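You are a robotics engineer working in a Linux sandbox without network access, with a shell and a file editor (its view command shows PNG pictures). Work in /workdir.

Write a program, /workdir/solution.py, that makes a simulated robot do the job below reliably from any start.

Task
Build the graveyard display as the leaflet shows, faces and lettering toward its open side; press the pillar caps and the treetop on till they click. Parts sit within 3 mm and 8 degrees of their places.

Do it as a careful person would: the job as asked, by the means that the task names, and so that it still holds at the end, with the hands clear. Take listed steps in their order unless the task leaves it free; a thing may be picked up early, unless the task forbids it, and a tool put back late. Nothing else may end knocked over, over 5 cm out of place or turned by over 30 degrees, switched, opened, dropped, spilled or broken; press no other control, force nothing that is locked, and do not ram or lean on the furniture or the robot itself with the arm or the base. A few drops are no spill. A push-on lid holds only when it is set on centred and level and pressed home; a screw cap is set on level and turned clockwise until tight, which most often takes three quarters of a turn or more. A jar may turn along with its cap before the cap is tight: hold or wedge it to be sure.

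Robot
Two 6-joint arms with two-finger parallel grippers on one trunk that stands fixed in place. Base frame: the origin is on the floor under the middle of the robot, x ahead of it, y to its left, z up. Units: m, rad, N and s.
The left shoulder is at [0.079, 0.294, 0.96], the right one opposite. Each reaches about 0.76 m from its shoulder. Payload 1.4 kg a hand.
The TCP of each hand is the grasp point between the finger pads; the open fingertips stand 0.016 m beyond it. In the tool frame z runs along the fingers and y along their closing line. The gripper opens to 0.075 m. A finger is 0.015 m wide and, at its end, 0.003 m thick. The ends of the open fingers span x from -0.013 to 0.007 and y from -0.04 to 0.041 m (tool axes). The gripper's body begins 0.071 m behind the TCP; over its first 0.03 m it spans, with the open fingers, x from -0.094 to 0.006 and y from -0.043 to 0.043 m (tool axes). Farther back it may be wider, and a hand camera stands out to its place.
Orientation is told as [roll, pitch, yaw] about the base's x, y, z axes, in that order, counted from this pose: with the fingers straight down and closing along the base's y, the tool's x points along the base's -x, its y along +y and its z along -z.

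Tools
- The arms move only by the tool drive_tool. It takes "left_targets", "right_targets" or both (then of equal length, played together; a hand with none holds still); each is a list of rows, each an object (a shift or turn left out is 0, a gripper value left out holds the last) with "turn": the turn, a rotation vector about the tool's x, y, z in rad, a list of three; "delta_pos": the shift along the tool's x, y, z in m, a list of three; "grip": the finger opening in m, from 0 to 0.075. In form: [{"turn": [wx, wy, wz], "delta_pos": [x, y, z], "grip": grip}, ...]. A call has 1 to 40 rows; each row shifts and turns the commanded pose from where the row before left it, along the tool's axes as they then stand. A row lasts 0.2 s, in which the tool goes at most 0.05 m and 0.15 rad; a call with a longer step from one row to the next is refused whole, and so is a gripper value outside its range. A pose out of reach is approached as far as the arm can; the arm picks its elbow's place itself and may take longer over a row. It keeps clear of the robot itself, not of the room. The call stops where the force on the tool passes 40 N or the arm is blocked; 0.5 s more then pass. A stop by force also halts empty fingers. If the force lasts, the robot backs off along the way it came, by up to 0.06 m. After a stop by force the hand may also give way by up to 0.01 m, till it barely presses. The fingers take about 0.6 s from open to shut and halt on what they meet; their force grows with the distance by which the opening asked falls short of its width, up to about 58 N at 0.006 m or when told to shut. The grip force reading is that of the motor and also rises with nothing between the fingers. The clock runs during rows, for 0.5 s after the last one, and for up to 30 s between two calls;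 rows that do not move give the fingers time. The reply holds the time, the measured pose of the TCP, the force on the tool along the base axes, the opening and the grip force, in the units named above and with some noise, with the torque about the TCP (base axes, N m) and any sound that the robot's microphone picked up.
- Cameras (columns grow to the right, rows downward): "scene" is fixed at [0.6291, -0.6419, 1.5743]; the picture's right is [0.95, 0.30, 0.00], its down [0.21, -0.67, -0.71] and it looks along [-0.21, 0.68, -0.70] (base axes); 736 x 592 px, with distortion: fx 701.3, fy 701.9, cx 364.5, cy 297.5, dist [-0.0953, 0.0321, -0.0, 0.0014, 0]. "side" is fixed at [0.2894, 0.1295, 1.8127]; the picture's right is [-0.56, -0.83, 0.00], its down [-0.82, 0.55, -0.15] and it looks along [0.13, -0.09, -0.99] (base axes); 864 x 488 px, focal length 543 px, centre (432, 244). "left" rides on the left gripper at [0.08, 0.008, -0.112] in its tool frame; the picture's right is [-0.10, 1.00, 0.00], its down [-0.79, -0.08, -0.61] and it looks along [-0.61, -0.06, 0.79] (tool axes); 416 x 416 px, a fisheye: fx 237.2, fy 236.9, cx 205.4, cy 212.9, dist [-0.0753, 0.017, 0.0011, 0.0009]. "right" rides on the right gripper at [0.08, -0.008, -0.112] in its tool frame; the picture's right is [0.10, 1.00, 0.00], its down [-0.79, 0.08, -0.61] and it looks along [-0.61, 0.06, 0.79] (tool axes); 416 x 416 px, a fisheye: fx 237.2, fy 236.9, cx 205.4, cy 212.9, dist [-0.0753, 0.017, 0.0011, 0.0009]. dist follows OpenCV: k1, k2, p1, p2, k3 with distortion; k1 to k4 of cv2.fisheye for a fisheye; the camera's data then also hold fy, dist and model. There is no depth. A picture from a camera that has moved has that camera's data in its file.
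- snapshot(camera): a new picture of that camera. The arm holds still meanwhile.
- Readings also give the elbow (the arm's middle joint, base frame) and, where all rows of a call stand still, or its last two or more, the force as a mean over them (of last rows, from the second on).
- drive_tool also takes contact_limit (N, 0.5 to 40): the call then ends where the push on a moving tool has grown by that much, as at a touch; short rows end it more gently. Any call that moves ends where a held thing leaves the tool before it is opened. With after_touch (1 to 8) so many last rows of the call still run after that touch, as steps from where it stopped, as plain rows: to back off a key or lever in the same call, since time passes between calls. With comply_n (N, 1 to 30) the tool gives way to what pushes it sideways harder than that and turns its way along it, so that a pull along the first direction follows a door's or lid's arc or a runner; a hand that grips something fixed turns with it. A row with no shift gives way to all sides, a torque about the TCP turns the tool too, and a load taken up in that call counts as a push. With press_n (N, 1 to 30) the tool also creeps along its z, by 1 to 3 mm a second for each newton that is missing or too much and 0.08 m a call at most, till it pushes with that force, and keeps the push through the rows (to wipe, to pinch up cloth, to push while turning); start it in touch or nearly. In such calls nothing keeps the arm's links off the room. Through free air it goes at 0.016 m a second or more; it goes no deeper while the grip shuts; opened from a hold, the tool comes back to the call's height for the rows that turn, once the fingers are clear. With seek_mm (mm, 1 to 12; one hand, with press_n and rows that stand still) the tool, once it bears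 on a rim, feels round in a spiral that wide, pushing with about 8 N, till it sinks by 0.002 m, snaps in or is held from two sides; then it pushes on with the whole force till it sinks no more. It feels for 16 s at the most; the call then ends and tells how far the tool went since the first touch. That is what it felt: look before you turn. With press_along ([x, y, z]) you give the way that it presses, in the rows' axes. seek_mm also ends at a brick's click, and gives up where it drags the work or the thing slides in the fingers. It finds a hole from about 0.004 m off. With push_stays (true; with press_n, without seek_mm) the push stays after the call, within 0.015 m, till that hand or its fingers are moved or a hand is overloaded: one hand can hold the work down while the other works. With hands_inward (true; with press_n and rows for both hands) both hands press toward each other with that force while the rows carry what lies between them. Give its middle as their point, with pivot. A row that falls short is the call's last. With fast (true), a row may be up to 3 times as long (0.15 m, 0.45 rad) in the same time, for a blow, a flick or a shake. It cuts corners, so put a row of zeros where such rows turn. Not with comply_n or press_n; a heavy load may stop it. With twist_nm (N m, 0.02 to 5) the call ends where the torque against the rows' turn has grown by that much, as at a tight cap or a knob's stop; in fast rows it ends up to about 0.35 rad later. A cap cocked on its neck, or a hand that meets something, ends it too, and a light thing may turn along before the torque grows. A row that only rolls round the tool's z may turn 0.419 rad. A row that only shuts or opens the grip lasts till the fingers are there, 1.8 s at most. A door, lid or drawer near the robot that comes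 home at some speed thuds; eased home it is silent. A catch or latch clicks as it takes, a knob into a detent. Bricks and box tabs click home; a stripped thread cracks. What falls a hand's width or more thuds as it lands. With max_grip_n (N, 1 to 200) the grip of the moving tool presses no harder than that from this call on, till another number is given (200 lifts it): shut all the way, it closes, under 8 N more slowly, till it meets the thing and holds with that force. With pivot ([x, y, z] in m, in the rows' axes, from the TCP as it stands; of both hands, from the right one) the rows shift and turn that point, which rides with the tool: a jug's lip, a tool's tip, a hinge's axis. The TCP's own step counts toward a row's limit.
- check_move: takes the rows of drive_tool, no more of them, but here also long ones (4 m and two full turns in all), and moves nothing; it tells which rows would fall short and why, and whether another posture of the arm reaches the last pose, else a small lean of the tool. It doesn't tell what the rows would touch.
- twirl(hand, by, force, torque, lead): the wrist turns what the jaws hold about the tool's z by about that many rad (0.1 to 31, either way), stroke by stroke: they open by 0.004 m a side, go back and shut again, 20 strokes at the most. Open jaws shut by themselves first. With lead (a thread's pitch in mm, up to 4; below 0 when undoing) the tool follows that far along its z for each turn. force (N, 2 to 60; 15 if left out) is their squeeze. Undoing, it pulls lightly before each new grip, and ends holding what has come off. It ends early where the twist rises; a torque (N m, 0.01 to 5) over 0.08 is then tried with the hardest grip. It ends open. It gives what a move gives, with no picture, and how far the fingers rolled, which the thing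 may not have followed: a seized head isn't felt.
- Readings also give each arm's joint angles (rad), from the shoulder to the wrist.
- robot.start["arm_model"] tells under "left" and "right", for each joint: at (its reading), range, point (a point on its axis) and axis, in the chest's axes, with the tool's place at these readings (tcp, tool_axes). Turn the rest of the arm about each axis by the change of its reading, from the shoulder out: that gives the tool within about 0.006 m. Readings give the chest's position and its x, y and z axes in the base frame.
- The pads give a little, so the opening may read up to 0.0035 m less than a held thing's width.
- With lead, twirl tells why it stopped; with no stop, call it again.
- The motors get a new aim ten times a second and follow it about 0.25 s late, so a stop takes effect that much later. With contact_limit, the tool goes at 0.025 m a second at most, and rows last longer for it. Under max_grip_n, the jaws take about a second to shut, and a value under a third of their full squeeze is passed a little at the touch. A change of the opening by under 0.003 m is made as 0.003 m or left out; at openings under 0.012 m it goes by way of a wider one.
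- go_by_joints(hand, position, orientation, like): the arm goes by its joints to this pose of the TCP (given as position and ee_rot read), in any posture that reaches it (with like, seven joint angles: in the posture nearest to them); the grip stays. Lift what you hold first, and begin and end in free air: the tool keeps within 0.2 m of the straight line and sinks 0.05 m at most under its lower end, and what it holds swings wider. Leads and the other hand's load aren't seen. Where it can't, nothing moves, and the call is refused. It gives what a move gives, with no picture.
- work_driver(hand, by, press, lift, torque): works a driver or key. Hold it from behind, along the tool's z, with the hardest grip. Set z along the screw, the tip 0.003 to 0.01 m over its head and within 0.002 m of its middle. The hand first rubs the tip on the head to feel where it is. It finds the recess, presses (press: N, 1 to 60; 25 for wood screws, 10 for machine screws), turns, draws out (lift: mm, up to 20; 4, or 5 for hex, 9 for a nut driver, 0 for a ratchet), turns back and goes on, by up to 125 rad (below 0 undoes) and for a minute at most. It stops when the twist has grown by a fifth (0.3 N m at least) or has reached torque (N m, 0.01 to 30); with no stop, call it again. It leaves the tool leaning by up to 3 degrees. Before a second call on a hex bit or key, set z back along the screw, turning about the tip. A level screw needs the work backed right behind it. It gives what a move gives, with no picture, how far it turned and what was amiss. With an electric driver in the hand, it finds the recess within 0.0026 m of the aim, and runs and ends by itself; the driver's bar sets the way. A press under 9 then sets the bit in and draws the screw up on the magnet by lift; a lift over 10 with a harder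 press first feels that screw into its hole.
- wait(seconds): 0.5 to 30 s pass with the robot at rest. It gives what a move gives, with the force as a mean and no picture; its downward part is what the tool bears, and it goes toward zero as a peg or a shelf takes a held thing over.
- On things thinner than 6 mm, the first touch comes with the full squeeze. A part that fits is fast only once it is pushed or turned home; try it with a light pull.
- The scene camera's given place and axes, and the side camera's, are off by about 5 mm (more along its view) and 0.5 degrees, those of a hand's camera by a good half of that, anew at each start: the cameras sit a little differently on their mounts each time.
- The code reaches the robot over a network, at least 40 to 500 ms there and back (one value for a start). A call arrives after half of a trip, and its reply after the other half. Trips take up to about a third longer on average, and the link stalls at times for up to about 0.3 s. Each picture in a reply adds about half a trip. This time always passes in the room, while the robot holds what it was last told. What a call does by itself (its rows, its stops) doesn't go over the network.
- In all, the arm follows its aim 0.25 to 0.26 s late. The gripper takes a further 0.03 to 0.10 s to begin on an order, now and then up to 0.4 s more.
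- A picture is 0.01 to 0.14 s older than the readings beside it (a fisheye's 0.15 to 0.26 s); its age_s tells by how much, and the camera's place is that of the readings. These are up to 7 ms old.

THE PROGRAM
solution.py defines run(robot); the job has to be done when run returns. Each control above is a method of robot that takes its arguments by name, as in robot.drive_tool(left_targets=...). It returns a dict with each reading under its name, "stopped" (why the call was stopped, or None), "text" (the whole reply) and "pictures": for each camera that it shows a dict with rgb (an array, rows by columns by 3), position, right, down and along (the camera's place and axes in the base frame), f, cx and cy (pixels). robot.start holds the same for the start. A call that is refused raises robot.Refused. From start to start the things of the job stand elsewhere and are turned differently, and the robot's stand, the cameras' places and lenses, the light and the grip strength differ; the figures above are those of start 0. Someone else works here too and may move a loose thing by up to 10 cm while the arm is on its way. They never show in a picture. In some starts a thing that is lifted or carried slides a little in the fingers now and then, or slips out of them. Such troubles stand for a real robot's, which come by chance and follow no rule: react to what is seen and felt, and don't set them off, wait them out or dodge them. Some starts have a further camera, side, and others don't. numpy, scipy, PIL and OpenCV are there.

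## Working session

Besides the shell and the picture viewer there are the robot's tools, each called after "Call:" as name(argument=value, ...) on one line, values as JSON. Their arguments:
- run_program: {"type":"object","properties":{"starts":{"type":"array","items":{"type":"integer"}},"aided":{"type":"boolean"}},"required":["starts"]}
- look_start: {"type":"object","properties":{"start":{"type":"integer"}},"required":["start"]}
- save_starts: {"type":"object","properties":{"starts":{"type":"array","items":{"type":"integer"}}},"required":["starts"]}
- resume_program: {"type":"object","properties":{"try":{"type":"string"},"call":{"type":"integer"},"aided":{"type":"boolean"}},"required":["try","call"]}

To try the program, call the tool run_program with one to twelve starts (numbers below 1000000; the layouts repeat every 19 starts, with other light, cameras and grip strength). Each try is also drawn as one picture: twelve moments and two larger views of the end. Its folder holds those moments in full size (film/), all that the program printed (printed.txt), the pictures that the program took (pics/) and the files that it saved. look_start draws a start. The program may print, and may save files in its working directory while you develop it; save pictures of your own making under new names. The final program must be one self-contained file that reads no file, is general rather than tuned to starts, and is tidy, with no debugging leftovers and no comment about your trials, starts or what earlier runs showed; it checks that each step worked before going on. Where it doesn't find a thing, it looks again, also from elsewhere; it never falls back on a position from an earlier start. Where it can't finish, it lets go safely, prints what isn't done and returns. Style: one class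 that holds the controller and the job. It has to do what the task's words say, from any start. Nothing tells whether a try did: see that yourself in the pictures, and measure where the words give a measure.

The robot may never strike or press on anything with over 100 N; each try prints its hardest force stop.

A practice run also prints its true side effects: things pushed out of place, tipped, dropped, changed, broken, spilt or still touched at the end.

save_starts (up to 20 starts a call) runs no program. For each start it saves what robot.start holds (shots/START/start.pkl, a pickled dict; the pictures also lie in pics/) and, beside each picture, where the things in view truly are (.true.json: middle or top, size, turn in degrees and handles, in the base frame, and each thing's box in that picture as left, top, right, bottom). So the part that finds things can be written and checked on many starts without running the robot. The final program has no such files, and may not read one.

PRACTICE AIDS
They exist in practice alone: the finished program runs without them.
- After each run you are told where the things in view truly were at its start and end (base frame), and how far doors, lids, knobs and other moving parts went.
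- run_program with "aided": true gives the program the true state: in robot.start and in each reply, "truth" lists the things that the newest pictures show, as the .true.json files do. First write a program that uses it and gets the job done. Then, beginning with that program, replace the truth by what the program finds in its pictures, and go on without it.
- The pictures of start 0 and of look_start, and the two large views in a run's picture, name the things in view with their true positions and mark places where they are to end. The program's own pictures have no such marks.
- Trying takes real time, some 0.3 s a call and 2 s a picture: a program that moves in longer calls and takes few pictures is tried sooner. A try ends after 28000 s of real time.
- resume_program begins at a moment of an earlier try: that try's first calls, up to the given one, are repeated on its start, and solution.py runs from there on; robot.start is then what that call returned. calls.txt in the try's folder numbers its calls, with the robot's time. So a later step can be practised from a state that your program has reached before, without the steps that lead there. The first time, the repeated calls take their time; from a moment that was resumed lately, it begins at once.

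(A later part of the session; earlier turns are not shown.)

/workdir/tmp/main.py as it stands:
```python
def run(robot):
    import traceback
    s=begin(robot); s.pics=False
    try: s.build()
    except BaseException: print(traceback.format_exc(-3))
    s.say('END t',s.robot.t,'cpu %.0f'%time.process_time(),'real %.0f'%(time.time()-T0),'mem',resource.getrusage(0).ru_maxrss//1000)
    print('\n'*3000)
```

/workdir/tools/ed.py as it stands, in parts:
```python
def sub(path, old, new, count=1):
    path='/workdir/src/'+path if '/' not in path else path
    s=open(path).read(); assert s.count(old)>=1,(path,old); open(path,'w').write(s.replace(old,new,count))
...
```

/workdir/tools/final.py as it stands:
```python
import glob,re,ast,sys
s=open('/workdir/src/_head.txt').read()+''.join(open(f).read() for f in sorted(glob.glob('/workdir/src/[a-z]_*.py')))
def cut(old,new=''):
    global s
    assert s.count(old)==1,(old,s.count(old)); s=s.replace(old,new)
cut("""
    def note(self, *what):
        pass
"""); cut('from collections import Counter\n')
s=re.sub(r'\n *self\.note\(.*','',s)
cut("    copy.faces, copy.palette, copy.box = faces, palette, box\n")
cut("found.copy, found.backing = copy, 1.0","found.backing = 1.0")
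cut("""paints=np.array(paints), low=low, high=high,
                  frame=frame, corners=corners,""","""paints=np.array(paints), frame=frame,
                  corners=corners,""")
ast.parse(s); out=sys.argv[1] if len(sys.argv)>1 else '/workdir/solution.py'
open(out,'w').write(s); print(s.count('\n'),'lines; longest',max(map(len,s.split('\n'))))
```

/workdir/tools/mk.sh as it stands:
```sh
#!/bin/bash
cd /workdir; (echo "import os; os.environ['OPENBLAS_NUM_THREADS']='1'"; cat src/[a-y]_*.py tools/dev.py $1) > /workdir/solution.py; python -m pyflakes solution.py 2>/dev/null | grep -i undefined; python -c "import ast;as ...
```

```bash
cd /workdir && grep -v "drive_tool$\|snapshot$" runs/100_start411/calls.txt | head; cat runs/100_start411/printed.txt | head; sed -n 366,424p src/h_handle.py; sed -n 470,500p src/h_handle.py
```

```text
The graveyard display is built.
    def click(self, arm, tip, over, hardest=34):
        """Press down ever harder with a point of the tool, keeping it over a point, for as long as something resists.

        Tells whether something clicked."""
        start = shifted(self.where(arm), (over - apply(self.where(arm), tip)) * [1, 1, 0])
        point, trim, heard = apply(start, tip), np.zeros(3), self.clicks
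        for force in range(6, hardest + 1, 4):
            drift = apply(self.where(arm), tip) - point
            if norm(drift) > (8 + 0.2 * force) * MM:
                break
            trim -= 0.6 * drift * [1, 1, 0]
            reply = self.press(arm, self.readings_for(arm, shifted(start, trim + drift * Z)), -Z * force, point)
            self.note("press", force, (apply(self.where(arm), tip) - point) / MM, arm.force, reply["stopped"], self.clicks - heard)
            self.check_push(arm)
            if self.clicks > heard or reply["stopped"]:
                break
        self.ease(arm)
        return self.clicks > heard

    def check_push(self, arm):
        """If the tool rests far from its aim and hardly pushes, the robot has taken the measured pose for its aim unasked."""
        self.note("push", float(norm(arm.aim[:3, 3] - arm.position) * 1e3), float(norm(arm.force)))
        if norm(arm.aim[:3, 3] - arm.position) > 0.025 + 0.01 * norm(arm.force):
            self.rebase(arm, arm.angles + arm.way * JOINT_LAG, 12)

    def ease(self, arm):
        """Take back a push. The robot may have done so already, which a short first step shows."""
        resting_angles = arm.angles
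        self.send(arm, [arm.command + 0.06 * (resting_angles - arm.command)])
        self.check_push(arm)
        self.press(arm, resting_angles, np.zeros(3), np.zeros(3))

    def place(self, thing, seat, move):
        """Put the held thing into a seat, let go and see how it stands."""
        arm, base = move.arm, getattr(self, seat.base)
        self.insert(thing, seat, move)
        self.release(arm, move.width + OPENING)
        loose = seat.clicks and not thing.fast
        place = inverse(self.where(base)) @ pose(self.seat_pose(seat)[:3, 3] + Z * 3 * MM * loose, rot_z(yaw_of(thing.place)))
        self.reset(thing, base, place, (0.7, 0.7, 2, 2, 2, 3) if loose else (0.3, 0.3, 0.3, 1, 1, 2))
        view = self.snapshot(arm)
        self.watch_plinth(view)
        expected, known = thing.place, self.covariance.copy()
        if not (self.track(view, thing, (3, 3, 5, 6, 6, 6)) and self.sits(thing, seat)):
            thing.place, self.covariance, self.doubtful = expected, known, True
        self.note("placed", thing, seat, not self.doubtful)
        if seat.base == "plinth":
            self.seated[seat.name] = thing

    def sits(self, thing, seat):
        """Whether a part is in its seat; one that is yet to be pressed on may still stand higher."""
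        place, goal = self.where(thing), self.seat_pose(seat)
        step = (place[:3, 3] - goal[:3, 3]) / MM
        spin = wrap(yaw_of(place) - yaw_of(goal), 2 * np.pi / thing.kind.turns)
        if seat.clicks:
            return thing.fast or norm(step[:2]) < 3 and step[2] < 7
        return (thing.faced and norm(step[:2]) < 2.8 and -7 < step[2] < (1.8 if seat.on else 2.5) and lean_of(place) < 7 * DEG
                and (thing.kind.turns == ROUND or abs(spin) < (5 if thing.kind.name in ("doll", "ghost") else 10) * DEG))

    def press_treetop(self, seat):
        """Press the treetop on with the shut fingers in its fork, holding the trunk upright."""
        tree = self.busy = self.seated[seat.name]
        options, obstacles = [], self.obstacles([tree, self.seated["trunk"]])
        for arm in self.arms:
            tools = self.where(tree) @ FORK_PRESSES
            postures, strain = self.strain(arm, np.array([tools, tools @ pose(-Z * STAND_OFF)]))
            costs = strain.max(0) + np.where(self.room_for(arm, postures[0], 0, obstacles) > 2 * MM, 0, np.inf)
            costs += 0.4 * (np.arange(len(tools)) > 1) + self.chance.exponential(0.3 * tree.failures, len(tools))
            options += [Record(arm=arm, grasp=grasp, opening=0, cost=cost) for grasp, cost in zip(FORK_PRESSES, costs)]
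        move = min(options, key=lambda move: move.cost)
        if not np.isfinite(move.cost):
            raise RuntimeError("the treetop is out of reach")
        self.note("fork", move.arm.name, move.cost)
        self.reach(tree, move)
        home = pose((self.where(self.plinth) @ seat.place)[:3, 3], rot_z(yaw_of(self.where(tree))))
        tree.fast |= self.click(move.arm, FINGERTIPS, apply(home, FORK), 10 if tree.fast else 34)
        self.release(move.arm, 0)
        self.reset(tree, self.plinth, inverse(self.where(self.plinth)) @ home, (1.5, 1.5, 0.5 if tree.fast else 2.5, 2, 2, 3))
        view = self.snapshot(move.arm)
        self.watch_plinth(view)
        if not self.track(view, tree, (6, 6, 2, 6, 6, 8)) and not tree.fast:
            self.lose(tree)
        self.note("placed", tree, seat, tree.fast)
        if not self.done(seat):
            self.doubtful = True
            raise RuntimeError("the treetop is not on yet")
```

```bash
cd /workdir && tools/mk.sh tmp/main.py && cp -r src src_102
```

```text
(no output)
```

Call:
run_program(starts=[420,421,422,423,424,425,426,427,428,429,430,431])

```text
start 420: the program ran to its end; ended at 1479 s after 632 calls; force stops 0; side effects: none; picture: runs/102_start420/film.png
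truly, at the start (base frame, m): display plinth middle [0.498, 0.115, 0.753], turned -92.0 degrees; stone pillar middle [0.278, 0.394, 0.772], turned 77.0 degrees; stone pillar middle [0.293, 0.256, 0.772], turned 135.0 degrees; stone pillar middle [0.368, 0.201, 0.772], turned -70.0 degrees; stone pillar middle [0.356, 0.293, 0.772], turned 171.0 degrees; fence panel middle [0.535, 0.305, 0.766], turned -90.0 degrees; fence panel middle [0.497, 0.305, 0.766], turned -90.0 degrees; fence panel middle [0.459, 0.305, 0.766], turned -90.0 degrees; headstone middle [0.546, -0.015, 0.745], turned -30.0 degrees; stone cross middle [0.5, -0.091, 0.773], turned -90.0 degrees; tree trunk middle [0.5, -0.145, 0.78], turned -90.0 degrees; moss mound middle [0.307, 0.011, 0.753], turned -82.0 degrees; orange model pumpkin middle [0.304, 0.173, 0.755], turned -43.0 degrees; yellow model pumpkin middle [0.308, 0.062, 0.752], turned -43.0 degrees; model ghost middle [0.361, 0.032, 0.76], turned 139.0 degrees; tiny doll middle [0.287, -0.097, 0.762], turned 135.0 degrees
truly, at the end (base frame, m): display plinth middle [0.498, 0.115, 0.753], turned -92.0 degrees; stone pillar middle [0.432, 0.185, 0.776], turned -92.0 degrees; stone pillar middle [0.428, 0.049, 0.776], turned 88.0 degrees; stone pillar middle [0.569, 0.181, 0.776], turned -2.0 degrees; stone pillar middle [0.564, 0.044, 0.776], turned 88.0 degrees; fence panel middle [0.497, 0.046, 0.778], turned 178.0 degrees; fence panel middle [0.566, 0.112, 0.778], turned -92.0 degrees; fence panel middle [0.5, 0.183, 0.778], turned -2.0 degrees; headstone middle [0.536, 0.109, 0.771], turned -92.0 degrees; stone cross middle [0.535, 0.071, 0.773], turned -92.0 degrees; tree trunk middle [0.536, 0.15, 0.779], turned -58.0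 degrees; moss mound middle [0.502, 0.111, 0.757], turned -92.0 degrees; orange model pumpkin middle [0.491, 0.074, 0.771], turned -80.0 degrees; yellow model pumpkin middle [0.457, 0.152, 0.768], turned -61.0 degrees; model ghost middle [0.497, 0.153, 0.776], turned -90.0 degrees; tiny doll middle [0.45, 0.11, 0.778], turned -92.0 degrees

start 421: the program ran to its end; ended at 5767 s after 1832 calls; force stops 0; side effects: yard cap on the floor; picture: runs/102_start421/film.png
truly, at the start (base frame, m): display plinth middle [0.494, 0.046, 0.753], turned -89.0 degrees; stone pillar middle [0.405, 0.186, 0.772], turned -5.0 degrees; stone pillar middle [0.285, 0.21, 0.772], turned -171.0 degrees; stone pillar middle [0.321, 0.288, 0.772], turned -166.0 degrees; stone pillar middle [0.267, 0.292, 0.772], turned 152.0 degrees; fence panel middle [0.535, 0.255, 0.766], turned -90.0 degrees; fence panel middle [0.497, 0.255, 0.766], turned -90.0 degrees; fence panel middle [0.459, 0.255, 0.766], turned -90.0 degrees; headstone middle [0.425, -0.131, 0.767], turned 92.0 degrees; stone cross middle [0.5, -0.141, 0.773], turned -90.0 degrees; tree trunk middle [0.5, -0.195, 0.78], turned -90.0 degrees; moss mound middle [0.274, -0.113, 0.753], turned -52.0 degrees; orange model pumpkin middle [0.325, -0.113, 0.755], turned -89.0 degrees; yellow model pumpkin middle [0.403, -0.198, 0.752], turned -156.0 degrees; model ghost middle [0.368, -0.076, 0.76], turned -90.0 degrees; tiny doll middle [0.572, -0.122, 0.762], turned -49.0 degrees
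truly, at the end (base frame, m): display plinth middle [0.494, 0.046, 0.753], turned -89.0 degrees; stone pillar middle [0.562, 0.115, 0.776], turned 1.0 degrees; stone pillar middle [0.563, -0.021, 0.776], turned 91.0 degrees; stone pillar middle [0.425, 0.114, 0.776], turned -179.0 degrees; stone pillar middle [0.427, -0.022, 0.776], turned 1.0 degrees; fence panel middle [0.494, -0.021, 0.778], turned 1.0 degrees; fence panel middle [0.494, 0.114, 0.778], turned 1.0 degrees; fence panel middle [0.562, 0.048, 0.778], turned -89.0 degrees; headstone middle [0.532, 0.042, 0.771], turned -88.0 degrees; stone cross middle [0.533, 0.005, 0.773], turned -92.0 degrees; tree trunk middle [0.53, 0.083, 0.779], turned -59.0 degrees; moss mound middle [0.498, 0.042, 0.757], turned -89.0 degrees; orange model pumpkin middle [0.488, 0.005, 0.771], turned 102.0 degrees; yellow model pumpkin middle [0.451, 0.082, 0.768], turned -147.0 degrees; model ghost middle [0.492, 0.084, 0.776], turned -90.0 degrees; tiny doll middle [0.446, 0.04, 0.778], turned -90.0 degrees

start 422: the program ran to its end; ended at 1313 s after 612 calls; force stops 0; side effects: none; picture: runs/102_start422/film.png
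truly, at the start (base frame, m): display plinth middle [0.52, 0.167, 0.753], turned -92.0 degrees; stone pillar middle [0.385, 0.191, 0.772], turned 154.0 degrees; stone pillar middle [0.327, 0.304, 0.772], turned -155.0 degrees; stone pillar middle [0.44, 0.357, 0.772], turned -11.0 degrees; stone pillar middle [0.617, 0.284, 0.772], turned -142.0 degrees; fence panel middle [0.585, 0.355, 0.766], turned -90.0 degrees; fence panel middle [0.547, 0.355, 0.766], turned -90.0 degrees; fence panel middle [0.509, 0.355, 0.766], turned -90.0 degrees; headstone middle [0.495, 0.009, 0.767], turned 91.0 degrees; stone cross middle [0.55, -0.041, 0.773], turned -90.0 degrees; tree trunk middle [0.55, -0.095, 0.78], turned -90.0 degrees; moss mound middle [0.433, -0.12, 0.753], turned -119.0 degrees; orange model pumpkin middle [0.369, -0.081, 0.755], turned 141.0 degrees; yellow model pumpkin middle [0.345, -0.002, 0.752], turned -145.0 degrees; model ghost middle [0.351, 0.15, 0.76], turned -175.0 degrees; tiny doll middle [0.591, 0.04, 0.762], turned -76.0 degrees
truly, at the end (base frame, m): display plinth middle [0.48, 0.191, 0.753], turned -93.0 degrees; stone pillar middle [0.415, 0.263, 0.776], turned -2.0 degrees; stone pillar middle [0.551, 0.256, 0.776], turned -92.0 degrees; stone pillar middle [0.545, 0.12, 0.776], turned -3.0 degrees; stone pillar middle [0.409, 0.126, 0.776], turned 178.0 degrees; fence panel middle [0.477, 0.124, 0.778], turned 178.0 degrees; fence panel middle [0.483, 0.259, 0.778], turned 177.0 degrees; fence panel middle [0.548, 0.188, 0.778], turned 87.0 degrees; headstone middle [0.518, 0.186, 0.771], turned -93.0 degrees; stone cross middle [0.516, 0.148, 0.773], turned -93.0 degrees; tree trunk middle [0.518, 0.226, 0.779], turned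 -75.0 degrees; moss mound middle [0.484, 0.187, 0.757], turned -93.0 degrees; orange model pumpkin middle [0.472, 0.15, 0.771], turned 5.0 degrees; yellow model pumpkin middle [0.44, 0.229, 0.768], turned 49.0 degrees; model ghost middle [0.48, 0.229, 0.776], turned -88.0 degrees; tiny doll middle [0.432, 0.188, 0.778], turned -92.0 degrees

start 423: the program ran to its end; ended at 1495 s after 664 calls; force stops 0; side effects: none; picture: runs/102_start423/film.png
truly, at the start (base frame, m): display plinth middle [0.589, 0.019, 0.753], turned -84.0 degrees; stone pillar middle [0.446, 0.264, 0.772], turned 17.0 degrees; stone pillar middle [0.463, 0.009, 0.772], turned -19.0 degrees; stone pillar middle [0.461, 0.156, 0.772], turned 29.0 degrees; stone pillar middle [0.429, 0.196, 0.772], turned -172.0 degrees; fence panel middle [0.635, 0.205, 0.766], turned -90.0 degrees; fence panel middle [0.597, 0.205, 0.766], turned -90.0 degrees; fence panel middle [0.559, 0.205, 0.766], turned -90.0 degrees; headstone middle [0.712, -0.264, 0.767], turned -148.0 degrees; stone cross middle [0.6, -0.191, 0.773], turned -90.0 degrees; tree trunk middle [0.6, -0.245, 0.78], turned -90.0 degrees; moss mound middle [0.458, -0.101, 0.753], turned 85.0 degrees; orange model pumpkin middle [0.39, -0.07, 0.755], turned 146.0 degrees; yellow model pumpkin middle [0.485, -0.268, 0.752], turned -168.0 degrees; model ghost middle [0.658, -0.222, 0.76], turned -119.0 degrees; tiny doll middle [0.655, -0.303, 0.762], turned -24.0 degrees
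truly, at the end (base frame, m): display plinth middle [0.448, -0.015, 0.753], turned -82.0 degrees; stone pillar middle [0.391, -0.092, 0.776], turned -82.0 degrees; stone pillar middle [0.506, 0.062, 0.776], turned 8.0 degrees; stone pillar middle [0.526, -0.073, 0.776], turned 8.0 degrees; stone pillar middle [0.371, 0.042, 0.776], turned 98.0 degrees; fence panel middle [0.458, -0.082, 0.778], turned 8.0 degrees; fence panel middle [0.438, 0.052, 0.778], turned 9.0 degrees; fence panel middle [0.516, -0.004, 0.778], turned -82.0 degrees; headstone middle [0.487, -0.013, 0.771], turned -81.0 degrees; stone cross middle [0.492, -0.052, 0.773], turned -82.0 degrees; tree trunk middle [0.479, 0.026, 0.779], turned -59.0 degrees; moss mound middle [0.453, -0.019, 0.757], turned -82.0 degrees; orange model pumpkin middle [0.449, -0.057, 0.771], turned -43.0 degrees; yellow model pumpkin middle [0.401, 0.014, 0.768], turned 45.0 degrees; model ghost middle [0.441, 0.023, 0.776], turned -81.0 degrees; tiny doll middle [0.401, -0.029, 0.778], turned -82.0 degrees

start 424: the program ran to its end; ended at 1586 s after 757 calls; force stops 0; side effects: none; picture: runs/102_start424/film.png
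truly, at the start (base frame, m): display plinth middle [0.574, 0.132, 0.753], turned -89.0 degrees; stone pillar middle [0.425, 0.283, 0.772], turned 27.0 degrees; stone pillar middle [0.457, 0.176, 0.772], turned 67.0 degrees; stone pillar middle [0.706, 0.357, 0.772], turned -50.0 degrees; stone pillar middle [0.458, 0.242, 0.772], turned -128.0 degrees; fence panel middle [0.635, 0.305, 0.766], turned -90.0 degrees; fence panel middle [0.597, 0.305, 0.766], turned -90.0 degrees; fence panel middle [0.559, 0.305, 0.766], turned -90.0 degrees; headstone middle [0.645, -0.223, 0.767], turned -15.0 degrees; stone cross middle [0.6, -0.091, 0.773], turned -90.0 degrees; tree trunk middle [0.6, -0.145, 0.78], turned -90.0 degrees; moss mound middle [0.649, -0.002, 0.753], turned -114.0 degrees; orange model pumpkin middle [0.52, 0.252, 0.755], turned 160.0 degrees; yellow model pumpkin middle [0.476, 0.337, 0.752], turned 94.0 degrees; model ghost middle [0.738, -0.182, 0.76], turned 156.0 degrees; tiny doll middle [0.449, 0.011, 0.762], turned -155.0 degrees
truly, at the end (base frame, m): display plinth middle [0.441, 0.129, 0.753], turned -86.0 degrees; stone pillar middle [0.513, 0.066, 0.776], turned 4.0 degrees; stone pillar middle [0.505, 0.202, 0.776], turned -86.0 degrees; stone pillar middle [0.377, 0.057, 0.776], turned -176.0 degrees; stone pillar middle [0.369, 0.193, 0.776], turned 94.0 degrees; fence panel middle [0.446, 0.061, 0.778], turned -177.0 degrees; fence panel middle [0.437, 0.197, 0.778], turned -176.0 degrees; fence panel middle [0.509, 0.134, 0.778], turned 93.0 degrees; headstone middle [0.479, 0.128, 0.771], turned -86.0 degrees; stone cross middle [0.482, 0.09, 0.773], turned -86.0 degrees; tree trunk middle [0.475, 0.168, 0.779], turned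 -55.0 degrees; moss mound middle [0.445, 0.125, 0.757], turned 93.0 degrees; orange model pumpkin middle [0.438, 0.088, 0.771], turned 136.0 degrees; yellow model pumpkin middle [0.396, 0.163, 0.768], turned -99.0 degrees; model ghost middle [0.437, 0.167, 0.776], turned -89.0 degrees; tiny doll middle [0.392, 0.12, 0.778], turned -88.0 degrees

start 425: the program ran to its end; ended at 2045 s after 810 calls; force stops 0; side effects: none; picture: runs/102_start425/film.png
truly, at the start (base frame, m): display plinth middle [0.609, 0.001, 0.753], turned -40.0 degrees; stone pillar middle [0.35, 0.056, 0.772], turned 129.0 degrees; stone pillar middle [0.537, 0.31, 0.772], turned -75.0 degrees; stone pillar middle [0.496, -0.08, 0.772], turned -39.0 degrees; stone pillar middle [0.377, 0.105, 0.772], turned 14.0 degrees; fence panel middle [0.516, 0.17, 0.766], turned -45.0 degrees; fence panel middle [0.489, 0.143, 0.766], turned -45.0 degrees; fence panel middle [0.462, 0.116, 0.766], turned -45.0 degrees; headstone middle [0.564, 0.166, 0.767], turned 111.0 degrees; stone cross middle [0.771, -0.135, 0.773], turned -45.0 degrees; tree trunk middle [0.81, -0.173, 0.78], turned -45.0 degrees; moss mound middle [0.427, -0.088, 0.753], turned -79.0 degrees; orange model pumpkin middle [0.559, -0.238, 0.755], turned 52.0 degrees; yellow model pumpkin middle [0.621, -0.224, 0.752], turned 99.0 degrees; model ghost middle [0.448, 0.022, 0.76], turned 160.0 degrees; tiny doll middle [0.581, -0.19, 0.762], turned 87.0 degrees
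truly, at the end (base frame, m): display plinth middle [0.493, -0.092, 0.753], turned -40.0 degrees; stone pillar middle [0.589, -0.084, 0.776], turned 50.0 degrees; stone pillar middle [0.501, -0.187, 0.776], turned -130.0 degrees; stone pillar middle [0.485, 0.004, 0.776], turned 50.0 degrees; stone pillar middle [0.397, -0.1, 0.776], turned 50.0 degrees; fence panel middle [0.545, -0.135, 0.778], turned -130.0 degrees; fence panel middle [0.441, -0.049, 0.778], turned -130.0 degrees; fence panel middle [0.537, -0.041, 0.778], turned -40.0 degrees; headstone middle [0.521, -0.066, 0.771], turned -40.0 degrees; stone cross middle [0.55, -0.09, 0.773], turned -38.0 degrees; tree trunk middle [0.489, -0.04, 0.779], turned 12.0 degrees; moss mound middle [0.498, -0.091, 0.757], turned 140.0 degrees; orange model pumpkin middle [0.521, -0.123, 0.771], turned -95.0 degrees; yellow model pumpkin middle [0.439, -0.1, 0.768], turned 103.0 degrees; model ghost middle [0.463, -0.069, 0.776], turned -43.0 degrees; tiny doll middle [0.466, -0.133, 0.778], turned -37.0 degrees

start 426: the program ran to its end; ended at 1380 s after 659 calls; force stops 0; side effects: none; picture: runs/102_start426/film.png
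truly, at the start (base frame, m): display plinth middle [0.595, 0.121, 0.753], turned -93.0 degrees; stone pillar middle [0.419, 0.39, 0.772], turned 149.0 degrees; stone pillar middle [0.5, 0.363, 0.772], turned -5.0 degrees; stone pillar middle [0.464, 0.301, 0.772], turned -54.0 degrees; stone pillar middle [0.396, 0.236, 0.772], turned 110.0 degrees; fence panel middle [0.635, 0.305, 0.766], turned -90.0 degrees; fence panel middle [0.597, 0.305, 0.766], turned -90.0 degrees; fence panel middle [0.559, 0.305, 0.766], turned -90.0 degrees; headstone middle [0.454, -0.126, 0.767], turned -126.0 degrees; stone cross middle [0.6, -0.091, 0.773], turned -90.0 degrees; tree trunk middle [0.6, -0.145, 0.78], turned -90.0 degrees; moss mound middle [0.431, -0.07, 0.753], turned 176.0 degrees; orange model pumpkin middle [0.39, -0.019, 0.755], turned 92.0 degrees; yellow model pumpkin middle [0.468, 0.127, 0.752], turned -55.0 degrees; model ghost middle [0.543, 0.0, 0.76], turned -116.0 degrees; tiny doll middle [0.494, -0.02, 0.762], turned -154.0 degrees
truly, at the end (base frame, m): display plinth middle [0.451, 0.126, 0.753], turned -91.0 degrees; stone pillar middle [0.518, 0.057, 0.776], turned 180.0 degrees; stone pillar middle [0.382, 0.059, 0.776], turned 0.0 degrees; stone pillar middle [0.383, 0.194, 0.776], turned -91.0 degrees; stone pillar middle [0.519, 0.193, 0.776], turned 89.0 degrees; fence panel middle [0.45, 0.058, 0.778], turned 180.0 degrees; fence panel middle [0.451, 0.193, 0.778], turned 179.0 degrees; fence panel middle [0.518, 0.125, 0.778], turned 89.0 degrees; headstone middle [0.489, 0.121, 0.771], turned -90.0 degrees; stone cross middle [0.488, 0.084, 0.773], turned -89.0 degrees; tree trunk middle [0.487, 0.161, 0.779], turned -44.0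 degrees; moss mound middle [0.455, 0.121, 0.757], turned 89.0 degrees; orange model pumpkin middle [0.444, 0.084, 0.771], turned 108.0 degrees; yellow model pumpkin middle [0.409, 0.162, 0.768], turned -66.0 degrees; model ghost middle [0.45, 0.164, 0.776], turned -89.0 degrees; tiny doll middle [0.402, 0.12, 0.778], turned -89.0 degrees

start 427: the program ran to its end; ended at 1871 s after 814 calls; force stops 0; side effects: none; picture: runs/102_start427/film.png
truly, at the start (base frame, m): display plinth middle [0.615, 0.004, 0.753], turned -85.0 degrees; stone pillar middle [0.442, 0.208, 0.772], turned 154.0 degrees; stone pillar middle [0.534, 0.183, 0.772], turned 24.0 degrees; stone pillar middle [0.804, 0.235, 0.772], turned 28.0 degrees; stone pillar middle [0.491, 0.225, 0.772], turned -103.0 degrees; fence panel middle [0.685, 0.205, 0.766], turned -90.0 degrees; fence panel middle [0.647, 0.205, 0.766], turned -90.0 degrees; fence panel middle [0.609, 0.205, 0.766], turned -90.0 degrees; headstone middle [0.492, 0.065, 0.767], turned -175.0 degrees; stone cross middle [0.65, -0.191, 0.773], turned -90.0 degrees; tree trunk middle [0.65, -0.245, 0.78], turned -90.0 degrees; moss mound middle [0.531, -0.196, 0.753], turned -41.0 degrees; orange model pumpkin middle [0.438, -0.261, 0.755], turned -95.0 degrees; yellow model pumpkin middle [0.439, -0.032, 0.752], turned -13.0 degrees; model ghost middle [0.493, -0.012, 0.76], turned 170.0 degrees; tiny doll middle [0.569, -0.251, 0.762], turned -30.0 degrees
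truly, at the end (base frame, m): display plinth middle [0.485, 0.011, 0.753], turned -83.0 degrees; stone pillar middle [0.544, 0.087, 0.776], turned -172.0 degrees; stone pillar middle [0.409, 0.07, 0.776], turned 7.0 degrees; stone pillar middle [0.426, -0.065, 0.776], turned 7.0 degrees; stone pillar middle [0.561, -0.048, 0.776], turned -83.0 degrees; fence panel middle [0.476, 0.078, 0.778], turned 7.0 degrees; fence panel middle [0.494, -0.056, 0.778], turned 7.0 degrees; fence panel middle [0.553, 0.018, 0.778], turned -83.0 degrees; headstone middle [0.524, 0.011, 0.771], turned -82.0 degrees; stone cross middle [0.528, -0.026, 0.773], turned -83.0 degrees; tree trunk middle [0.517, 0.051, 0.779], turned -60.0 degrees; moss mound middle [0.49, 0.007, 0.757], turned 98.0 degrees; orange model pumpkin middle [0.484, -0.03, 0.771], turned 112.0 degrees; yellow model pumpkin middle [0.44, 0.041, 0.768], turned 160.0 degrees; model ghost middle [0.478, 0.048, 0.776], turned -83.0 degrees; tiny doll middle [0.438, 0.0, 0.778], turned -82.0 degrees

start 428: the program ran to its end; ended at 1547 s after 726 calls; force stops 0; side effects: none; picture: runs/102_start428/film.png
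truly, at the start (base frame, m): display plinth middle [0.645, 0.046, 0.753], turned -95.0 degrees; stone pillar middle [0.464, 0.19, 0.772], turned 2.0 degrees; stone pillar middle [0.523, 0.325, 0.772], turned 10.0 degrees; stone pillar middle [0.55, 0.267, 0.772], turned 120.0 degrees; stone pillar middle [0.525, 0.167, 0.772], turned -103.0 degrees; fence panel middle [0.685, 0.255, 0.766], turned -90.0 degrees; fence panel middle [0.647, 0.255, 0.766], turned -90.0 degrees; fence panel middle [0.609, 0.255, 0.766], turned -90.0 degrees; headstone middle [0.413, 0.189, 0.767], turned -87.0 degrees; stone cross middle [0.65, -0.141, 0.773], turned -90.0 degrees; tree trunk middle [0.65, -0.195, 0.78], turned -90.0 degrees; moss mound middle [0.472, 0.119, 0.753], turned 68.0 degrees; orange model pumpkin middle [0.528, -0.189, 0.755], turned -29.0 degrees; yellow model pumpkin middle [0.529, -0.086, 0.752], turned -163.0 degrees; model ghost middle [0.528, -0.136, 0.76], turned 107.0 degrees; tiny doll middle [0.71, -0.094, 0.762], turned -59.0 degrees
truly, at the end (base frame, m): display plinth middle [0.487, 0.051, 0.753], turned -92.0 degrees; stone pillar middle [0.558, 0.115, 0.776], turned -2.0 degrees; stone pillar middle [0.552, -0.02, 0.776], turned -2.0 degrees; stone pillar middle [0.416, -0.014, 0.776], turned 88.0 degrees; stone pillar middle [0.422, 0.121, 0.776], turned 88.0 degrees; fence panel middle [0.49, 0.118, 0.778], turned -2.0 degrees; fence panel middle [0.485, -0.018, 0.778], turned -3.0 degrees; fence panel middle [0.555, 0.048, 0.778], turned -92.0 degrees; headstone middle [0.525, 0.045, 0.771], turned -92.0 degrees; stone cross middle [0.524, 0.007, 0.773], turned -92.0 degrees; tree trunk middle [0.525, 0.085, 0.779], turned -31.0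 degrees; moss mound middle [0.49, 0.047, 0.757], turned 88.0 degrees; orange model pumpkin middle [0.479, 0.009, 0.771], turned 19.0 degrees; yellow model pumpkin middle [0.447, 0.088, 0.768], turned -130.0 degrees; model ghost middle [0.487, 0.089, 0.776], turned -89.0 degrees; tiny doll middle [0.438, 0.046, 0.778], turned -93.0 degrees

start 429: the program ran to its end; ended at 1567 s after 742 calls; force stops 0; side effects: none; picture: runs/102_start429/film.png
truly, at the start (base frame, m): display plinth middle [0.545, 0.077, 0.753], turned -97.0 degrees; stone pillar middle [0.444, 0.347, 0.772], turned 5.0 degrees; stone pillar middle [0.454, 0.225, 0.772], turned 66.0 degrees; stone pillar middle [0.375, 0.27, 0.772], turned 3.0 degrees; stone pillar middle [0.676, 0.336, 0.772], turned 88.0 degrees; fence panel middle [0.635, 0.255, 0.766], turned -90.0 degrees; fence panel middle [0.597, 0.255, 0.766], turned -90.0 degrees; fence panel middle [0.559, 0.255, 0.766], turned -90.0 degrees; headstone middle [0.483, -0.145, 0.767], turned -160.0 degrees; stone cross middle [0.6, -0.141, 0.773], turned -90.0 degrees; tree trunk middle [0.6, -0.195, 0.78], turned -90.0 degrees; moss mound middle [0.664, -0.06, 0.753], turned 73.0 degrees; orange model pumpkin middle [0.398, 0.046, 0.755], turned 96.0 degrees; yellow model pumpkin middle [0.385, 0.112, 0.752], turned 1.0 degrees; model ghost middle [0.411, -0.134, 0.76], turned 99.0 degrees; tiny doll middle [0.668, -0.181, 0.762], turned 165.0 degrees
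truly, at the end (base frame, m): display plinth middle [0.45, 0.041, 0.753], turned -94.0 degrees; stone pillar middle [0.522, 0.104, 0.776], turned -4.0 degrees; stone pillar middle [0.513, -0.032, 0.776], turned 86.0 degrees; stone pillar middle [0.387, 0.114, 0.776], turned -4.0 degrees; stone pillar middle [0.377, -0.022, 0.776], turned -4.0 degrees; fence panel middle [0.445, -0.027, 0.778], turned -4.0 degrees; fence panel middle [0.454, 0.109, 0.778], turned -4.0 degrees; fence panel middle [0.518, 0.036, 0.778], turned -94.0 degrees; headstone middle [0.488, 0.034, 0.771], turned -94.0 degrees; stone cross middle [0.484, -0.003, 0.773], turned -94.0 degrees; tree trunk middle [0.489, 0.075, 0.779], turned -47.0 degrees; moss mound middle [0.453, 0.037, 0.757], turned 86.0 degrees; orange model pumpkin middle [0.441, 0.0, 0.771], turned -94.0 degrees; yellow model pumpkin middle [0.411, 0.08, 0.768], turned -163.0 degrees; model ghost middle [0.451, 0.079, 0.776], turned -97.0 degrees; tiny doll middle [0.401, 0.039, 0.778], turned -93.0 degrees

start 430: the program ran to its end; ended at 1276 s after 597 calls; force stops 0; side effects: none; picture: runs/102_start430/film.png
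truly, at the start (base frame, m): display plinth middle [0.452, 0.124, 0.753], turned -89.0 degrees; stone pillar middle [0.404, 0.416, 0.772], turned 75.0 degrees; stone pillar middle [0.309, 0.263, 0.772], turned -4.0 degrees; stone pillar middle [0.606, 0.354, 0.772], turned -170.0 degrees; stone pillar middle [0.35, 0.243, 0.772], turned 163.0 degrees; fence panel middle [0.535, 0.305, 0.766], turned -90.0 degrees; fence panel middle [0.497, 0.305, 0.766], turned -90.0 degrees; fence panel middle [0.459, 0.305, 0.766], turned -90.0 degrees; headstone middle [0.521, -0.247, 0.767], turned 119.0 degrees; stone cross middle [0.5, -0.091, 0.773], turned -90.0 degrees; tree trunk middle [0.5, -0.145, 0.78], turned -90.0 degrees; moss mound middle [0.573, 0.123, 0.753], turned -12.0 degrees; orange model pumpkin middle [0.377, -0.045, 0.755], turned 12.0 degrees; yellow model pumpkin middle [0.571, 0.043, 0.752], turned -152.0 degrees; model ghost middle [0.304, -0.001, 0.76], turned -12.0 degrees; tiny doll middle [0.314, 0.182, 0.762], turned -76.0 degrees
truly, at the end (base frame, m): display plinth middle [0.452, 0.124, 0.753], turned -89.0 degrees; stone pillar middle [0.519, 0.193, 0.776], turned 91.0 degrees; stone pillar middle [0.522, 0.057, 0.776], turned 91.0 degrees; stone pillar middle [0.385, 0.054, 0.776], turned 91.0 degrees; stone pillar middle [0.383, 0.19, 0.776], turned 91.0 degrees; fence panel middle [0.454, 0.055, 0.778], turned -179.0 degrees; fence panel middle [0.452, 0.192, 0.778], turned -179.0 degrees; fence panel middle [0.52, 0.126, 0.778], turned 91.0 degrees; headstone middle [0.49, 0.12, 0.771], turned -88.0 degrees; stone cross middle [0.491, 0.083, 0.773], turned -89.0 degrees; tree trunk middle [0.488, 0.16, 0.779], turned -54.0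 degrees; moss mound middle [0.457, 0.12, 0.757], turned -89.0 degrees; orange model pumpkin middle [0.446, 0.082, 0.771], turned -157.0 degrees; yellow model pumpkin middle [0.41, 0.159, 0.768], turned -128.0 degrees; model ghost middle [0.45, 0.161, 0.776], turned -91.0 degrees; tiny doll middle [0.403, 0.117, 0.778], turned -91.0 degrees

start 431: the program ran to its end; ended at 1493 s after 627 calls; force stops 0; side effects: none; picture: runs/102_start431/film.png
truly, at the start (base frame, m): display plinth middle [0.376, 0.064, 0.753], turned -86.0 degrees; stone pillar middle [0.293, 0.188, 0.772], turned -106.0 degrees; stone pillar middle [0.313, 0.292, 0.772], turned 161.0 degrees; stone pillar middle [0.544, 0.345, 0.772], turned -51.0 degrees; stone pillar middle [0.59, 0.304, 0.772], turned 29.0 degrees; fence panel middle [0.485, 0.255, 0.766], turned -90.0 degrees; fence panel middle [0.447, 0.255, 0.766], turned -90.0 degrees; fence panel middle [0.409, 0.255, 0.766], turned -90.0 degrees; headstone middle [0.375, -0.125, 0.767], turned 29.0 degrees; stone cross middle [0.45, -0.141, 0.773], turned -90.0 degrees; tree trunk middle [0.45, -0.195, 0.78], turned -90.0 degrees; moss mound middle [0.235, 0.027, 0.753], turned -140.0 degrees; orange model pumpkin middle [0.294, -0.089, 0.755], turned -107.0 degrees; yellow model pumpkin middle [0.509, -0.147, 0.752], turned 106.0 degrees; model ghost middle [0.363, -0.236, 0.76], turned -176.0 degrees; tiny doll middle [0.354, -0.168, 0.762], turned -3.0 degrees
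truly, at the end (base frame, m): display plinth middle [0.376, 0.063, 0.753], turned -86.0 degrees; stone pillar middle [0.448, 0.0, 0.776], turned 4.0 degrees; stone pillar middle [0.44, 0.136, 0.776], turned 94.0 degrees; stone pillar middle [0.303, 0.127, 0.776], turned -176.0 degrees; stone pillar middle [0.312, -0.009, 0.776], turned 4.0 degrees; fence panel middle [0.38, -0.005, 0.778], turned 4.0 degrees; fence panel middle [0.372, 0.131, 0.778], turned 4.0 degrees; fence panel middle [0.443, 0.067, 0.778], turned -86.0 degrees; headstone middle [0.414, 0.061, 0.771], turned -86.0 degrees; stone cross middle [0.416, 0.024, 0.773], turned -86.0 degrees; tree trunk middle [0.409, 0.102, 0.779], turned -61.0 degrees; moss mound middle [0.38, 0.059, 0.757], turned -86.0 degrees; orange model pumpkin middle [0.373, 0.022, 0.771], turned 100.0 degrees; yellow model pumpkin middle [0.332, 0.097, 0.768], turned -38.0 degrees; model ghost middle [0.371, 0.101, 0.776], turned -85.0 degrees; tiny doll middle [0.328, 0.054, 0.778], turned -86.0 degrees
```

```bash
cd /workdir; cp tmp/final_100.py solution.py; for r in runs/102_start*; do echo $r $(grep -c TROUBLE $r/printed.txt) $(grep "built\|Not done" $r/printed.txt | cut -c1-60) $(grep TROUBLE $r/printed.txt | head -4 | cut -c1-60 | sed 's/TROUBLE //' | tr '\n' ';'); done
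```

```text
runs/102_start420 1 The graveyard display is built. 393 the fence has slipped out of the fingers;
runs/102_start421 28 44 there is no room for the hand;528 the cap has slipped out of the fingers;535 no way to move the cap;563 the cap is not where it was;
runs/102_start422 0 The graveyard display is built.
runs/102_start423 0 The graveyard display is built.
runs/102_start424 0 The graveyard display is built.
runs/102_start425 1 The graveyard display is built. 728 no clear route;
runs/102_start426 2 The graveyard display is built. 579 no way to move the treetop;579 no way to move the treetop;
runs/102_start427 1 The graveyard display is built. 81 the yellow pumpkin is not where it was;
runs/102_start428 1 The graveyard display is built. 270 the fingers do not get to the trunk;
runs/102_start429 1 The graveyard display is built. 91 the cap has slipped out of the fingers;
runs/102_start430 0 The graveyard display is built.
runs/102_start431 0 The graveyard display is built.
```

```bash
cd /workdir && tools/lines.sh 102_start421 518 580 150 | grep -v "plinth q\|rack q\|stand q\|KINDS" | head -34; grep "TROUBLE\|FOUND\|AUDIT" runs/102_start421/printed.txt | awk '$1>563' | sed 's/  */ /g' | cut -c1-75 | head -48; grep -n "def search" -A42 src/f_find.py | cut -d- -f2- | cut -c1-150
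```

```text
519 cap q0.06 s1.1 b0.19 
519 PLACED front left cap [-0.2 -0.2 0.1 0.5 -0.2 -0.1] True
519 PLAN t1277 cpu129 front right cap [582.9 328.9] left cost 2.2 to front right cap tilts 0 0 w23 z7 lean False
521 cap q0.05 s1.4 b0.74 
523 landed [0.8 0.5 -0.9 -0.0 -0.3 0.1] [-4.3 -0.4 0.6]
524 grip 21.4 of 23.4, 50.5 N
526 cap q0.31 s2.7 b1.00 held [-0.5 0.0 17.3]
527 ! stopped in row 6 (left hand): the held thing left the tool; the commanded pose is now the measured one ['stopped in row 6 (left hand): the held 
528 TROUBLE the cap has slipped out of the fingers
535 FOUND cap [717.2 284.4 753.3] up [0.9 0.0 -0.4] yaw 150 [197.2 811.3 601.9] 
535 TROUBLE no way to move the cap
551 FOUND cap [322.2 129.8 753.3] up [0.9 0.0 -0.4] yaw -12 [134.8 463.2 388.1] 
557 lag [-3.1 3.3 5.2 3.7 -9.0 7.9] s27
559 lag [-4.9 2.3 6.8 4.6 2.7 0.8] s45
560 SIZED cap 3 views 35 was 115 2@-122 c2586 | 81@18 c2973 | 101@-118 c3002 | 100@45 c3048
560 PLAN t1415 cpu152 front right cap [317.3 126.3] left cost 6.5 to front right cap tilts 20 20 w23 z7 lean False
563 cap q0.65 s2.1 b-0.12 
563 TROUBLE the cap is not where it was
589 FOUND cap [616.3 266.5 736.6] up [0.7 0.3 0.6] yaw -48 [193.4 693.6 400
634 FOUND cap [613.1 -169.3 740.0] up [0.0 0.0 1.0] yaw -14 [164.2 553.5 29
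643 TROUBLE there is no room for the hand
671 FOUND cap [620.4 -171.0 740.0] up [0.0 0.0 1.0] yaw 26 [269.7 859.8 461
680 TROUBLE the cap is not where it was
706 FOUND cap [621.2 -170.1 740.0] up [0.0 0.0 1.0] yaw 19 [445.5 1545.9 83
775 TROUBLE the cap is not where it was
791 FOUND cap [620.8 -170.0 740.0] up [0.0 0.0 1.0] yaw -52 [338.2 1630.0 7
823 FOUND cap [612.6 -168.2 740.0] up [0.0 0.0 1.0] yaw -4 [285.7 1388.6 63
855 TROUBLE the cap is not where it was
872 FOUND cap [619.0 -170.3 753.3] up [0.9 0.0 -0.4] yaw 165 [302.3 1443.2 
903 FOUND cap [365.2 188.5 753.3] up [0.9 0.0 -0.4] yaw -52 [200.2 950.8 73
912 TROUBLE there is no room for the hand
948 FOUND cap [615.4 -166.2 736.9] up [0.4 0.1 0.9] yaw 57 [231.7 837.3 429
955 TROUBLE no clear route
957 TROUBLE no clear route
976 FOUND cap [627.1 -168.9 740.0] up [0.0 0.0 1.0] yaw -7 [152.0 523.1 270
986 TROUBLE the cap is not where it was
1027 FOUND cap [612.0 -169.4 750.0] up [-0.4 -0.1 -0.9] yaw -38 [286.5 825.
1040 TROUBLE the fingers do not get to the cap
1063 FOUND cap [728.2 -175.7 753.3] up [0.9 0.0 -0.4] yaw 101 [137.7 491.5 
1063 TROUBLE the cap is out of reach
1063 TROUBLE the cap is out of reach
1145 FOUND cap [614.5 -169.3 730.2] up [0.0 -0.3 1.0] yaw 147 [426.5 1118.9
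1157 TROUBLE the fingers do not get to the cap
1169 TROUBLE the cap is not where it was
1210 FOUND cap [720.2 -180.3 760.5] up [0.2 -0.7 -0.7] yaw -86 [141.6 676.3
1210 TROUBLE the cap is out of reach
1210 TROUBLE the cap is out of reach
1273 FOUND cap [614.5 -172.3 753.3] up [0.9 0.0 -0.4] yaw 170 [337.4 1217.8
1360 FOUND cap [743.3 -198.8 737.6] up [0.8 0.2 0.6] yaw -14 [133.1 513.9 4
1360 TROUBLE the cap is out of reach
1360 TROUBLE the cap is out of reach
1399 FOUND cap [616.1 -156.1 731.1] up [0.4 0.2 0.9] yaw 41 [387.8 1056.0 6
1409 TROUBLE the cap is not where it was
1472 FOUND cap [741.1 -164.3 736.1] up [-0.6 -0.3 0.7] yaw 172 [134.3 439.6
1472 TROUBLE the cap is out of reach
1554 FOUND cap [619.1 -154.2 733.6] up [0.4 -0.3 0.9] yaw 122 [213.4 628.7 
1566 TROUBLE the cap is not where it was
1610 FOUND cap [743.5 -163.4 739.3] up [0.6 -0.5 0.6] yaw 49 [162.4 628.9 5
1610 TROUBLE the cap is out of reach
1650 FOUND cap [616.5 -157.2 733.1] up [0.4 -0.1 0.9] yaw 72 [225.5 844.7 4
1659 TROUBLE the cap is not where it was
1740 FOUND cap [741.7 -166.7 739.4] up [-0.7 0.2 0.7] yaw -164 [136.2 560.0
1740 TROUBLE the cap is out of reach
1781 FOUND cap [614.2 -156.6 730.4] up [-0.3 -0.3 0.9] yaw -150 [291.8 721.
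1791 TROUBLE the cap is not where it was
1832 FOUND cap [614.2 -168.3 743.7] up [-0.4 -0.3 0.9] yaw 66 [127.5 553.2 
300:    def search(self, thing):
        """Look for a lost thing: first near where it was, then, and after failures with it, all over the bench."""
        thing.searches += 1
        cells, effort = self.ground(0.02), min(thing.searches + thing.failures // 3, 4)
        distances = np.linalg.norm(cells[:, :2] - self.where(thing)[:2, 3], axis=1)
        need = np.exp(-0.5 * (distances / (0.06 * effort ** 1.5)) ** 2)[:, None] * np.ones(len(SIDES)) + 1e-4
        views = []
        for view in islice(self.views_of(cells, need, self.arms), 1 + 2 * effort):
            views.append(view)
            if not thing.lost:
                break
        if not self.plinth.lost:
            self.discover(views, True, thing.searches > 1)
        if thing.lost and thing.searches == 2:
            for other in self.lookalikes(thing):
                other.sized = other.sized and other.plainness == 1

    def lookalikes(self, thing):
        """The parts of other kinds, neither held nor built in, that a part could be mistaken for."""
        return [other for other in self.parts if {thing.kind.name, other.kind.name} <= set(LOOKALIKES)
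                and other.kind is not thing.kind and (other.lost or other.parent in (None, self.stand))]

    def attitudes(self, views, kind, spot):
        """Guesses at how a part of this kind may lie on a spot, on each of its sides and turned every way. The best come first."""
        guesses = []
        for up in kind.rests:
            upright = up is kind.rests[0]
            turns = [rot_z(yaw * DEG) @ turn(least_turn(up, Z)) for yaw in np.arange(0, 360 / (kind.turns if upright else 1), 24)]
            places = climb(views, kind.dots, np.array([resting(kind.shape, r, *spot) for r in turns]), sliding(3, 5), self.chance, 12, 5)
            guesses += [Record(kind=kind, place=place, cost=0, spreads=(2, 2, 1.5, 1, 1, 10) if upright else (2, 2, 1.5, 8, 8, 10))
                        for place in places]
        gains, covered, _ = support(views, kind.dots, np.array([guess.place for guess in guesses]))
        return [guesses[k] for k in np.argsort(-gains) if gains[k] > gains.max() - 0.3 * covered.mean()]

    def best_account(self, views, thing):
        """The guess at what a thing is and how it lies whose drawing fits all these views best."""
        self.recall(views, [thing])
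        seen = self.where(thing)
        middle = apply(seen, thing.shape.middle)
        spot = self.grounded(middle[None])[0]
        guesses = self.attitudes(views, thing.kind, spot)
        guesses += [Record(kind=thing.kind, place=turned_about(seen, middle, seen[:3, :3] @ axis * np.pi), cost=ODD_ATTITUDE,
                           spreads=(2, 2, 2, 10, 10, 10)) for axis in (0 * X, X, Y, Z)]
```

```bash
cd /workdir && grep -n "searches" src/*.py | cut -c1-190
```

```text
src/e_core.py:55:        thing.failures = thing.setbacks = thing.searches = thing.plainness = 0
src/e_core.py:449:        thing.lost, thing.faced, thing.fast, thing.searches, thing.signs = True, False, False, 0, np.zeros(len(FACE_SPINS))
src/f_find.py:61:        if self.surveyed and self.plinth.searches < 3:
src/f_find.py:69:        self.plinth.searches *= self.plinth.lost
src/f_find.py:302:        thing.searches += 1
src/f_find.py:303:        cells, effort = self.ground(0.02), min(thing.searches + thing.failures // 3, 4)
src/f_find.py:312:            self.discover(views, True, thing.searches > 1)
src/f_find.py:313:        if thing.lost and thing.searches == 2:
src/i_job.py:184:        lost = [thing for thing in self.parts if thing.lost and thing.searches < (4 if seat and thing.kind is seat.kind else 2)]
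src/i_job.py:200:            self.search(min(lost, key=lambda thing: thing.searches))
```

```bash
cd /workdir && PYTHONPATH=tools python - <<'E'
from ed import *
sub('src/e_core.py','thing.failures = thing.setbacks = thing.searches = thing.plainness = 0','thing.failures = thing.setbacks = thing.searches = thing.searches_in_all = thing.plainness = 0')
sub('src/f_find.py','''        thing.searches += 1
''','''        thing.searches += 1
        thing.searches_in_all += 1
''')
sub('src/i_job.py','''        lost = [thing for thing in self.parts if thing.lost and thing.searches < (4 if seat and thing.kind is seat.kind else 2)]
''','''        lost = [thing for thing in self.parts if thing.lost and thing.searches_in_all < 10
                and thing.searches < (4 if seat and thing.kind is seat.kind else 2)]
''')
E
sed -n 48,57p src/e_core.py; python tools/final.py && python tools/lint.py | grep -v "unused local" && cp solution.py tmp/final_103.py && diff tmp/final_100.py solution.py; grep -n "self.note\|pickle\|open(" solution.py | head -3
```

```text
        arm.camera = self.add_frame(arm, CAMERA_MOUNTS[side], [3.5 * MM, 3.5 * MM, 4.5 * MM, 0.005, 0.005, 0.005])
        return arm

    def add_thing(self, kind):
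        thing = self.add_frame(None, np.eye(4), np.zeros(6))
        thing.kind, thing.shape, thing.lost = kind, kind.shape, True
        thing.sized = thing.faced = thing.fast = thing.missed = False
        thing.failures = thing.setbacks = thing.searches = thing.searches_in_all = thing.plainness = 0
        thing.signs = np.zeros(len(FACE_SPINS))
        return thing
3251 lines; longest 144
attributes read, never set: {'equations': 134, 'stop': 563, 'start': 1298, 'drive_tool': 1438, 'simplices': 140, 'wait': 1445}
attributes set, never read: []
functions never used: ['__init__', 'run']
globals never used: []
defined twice: []
1314c1314
<         thing.failures = thing.setbacks = thing.searches = thing.plainness = 0
---
>         thing.failures = thing.setbacks = thing.searches = thing.searches_in_all = thing.plainness = 0
2009a2010
>         thing.searches_in_all += 1
2204c2205,2207
<         """The usual pinches, and more that are made up from random attitudes in which the hand gets to the thing."""
---
>         """The usual pinches, and more that are made up from random attitudes in which the hand gets to the thing.
> 
>         A pillar that stands free topples in a pinch that is far askew, so that is a last resort."""
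2208a2212
>         tottery = kind.name == "pillar" and thing.parent is None and lean_of(place) < 45 * DEG and thing.failures < 5
2223c2227,2228
<                 kept = np.flatnonzero((np.sum(lines * tools[:, :3, 1], 1) > np.cos((14 if kind.rights >= 20 or level else 38) * DEG))
---
>                 skew = 14 if kind.rights >= 20 or level else 18 if tottery else 38
>                 kept = np.flatnonzero((np.sum(lines * tools[:, :3, 1], 1) > np.cos(skew * DEG))
2225c2230
<                                       & (lowest_of_hand(place @ tools, gaps) > TABLE))[:700]
---
>                                       & (lowest_of_hand(place @ tools, gaps) > TABLE))[:3000 if level else 700]
3164c3169,3170
<         lost = [thing for thing in self.parts if thing.lost and thing.searches < (4 if seat and thing.kind is seat.kind else 2)]
---
>         lost = [thing for thing in self.parts if thing.lost and thing.searches_in_all < 10
>                 and thing.searches < (4 if seat and thing.kind is seat.kind else 2)]
```

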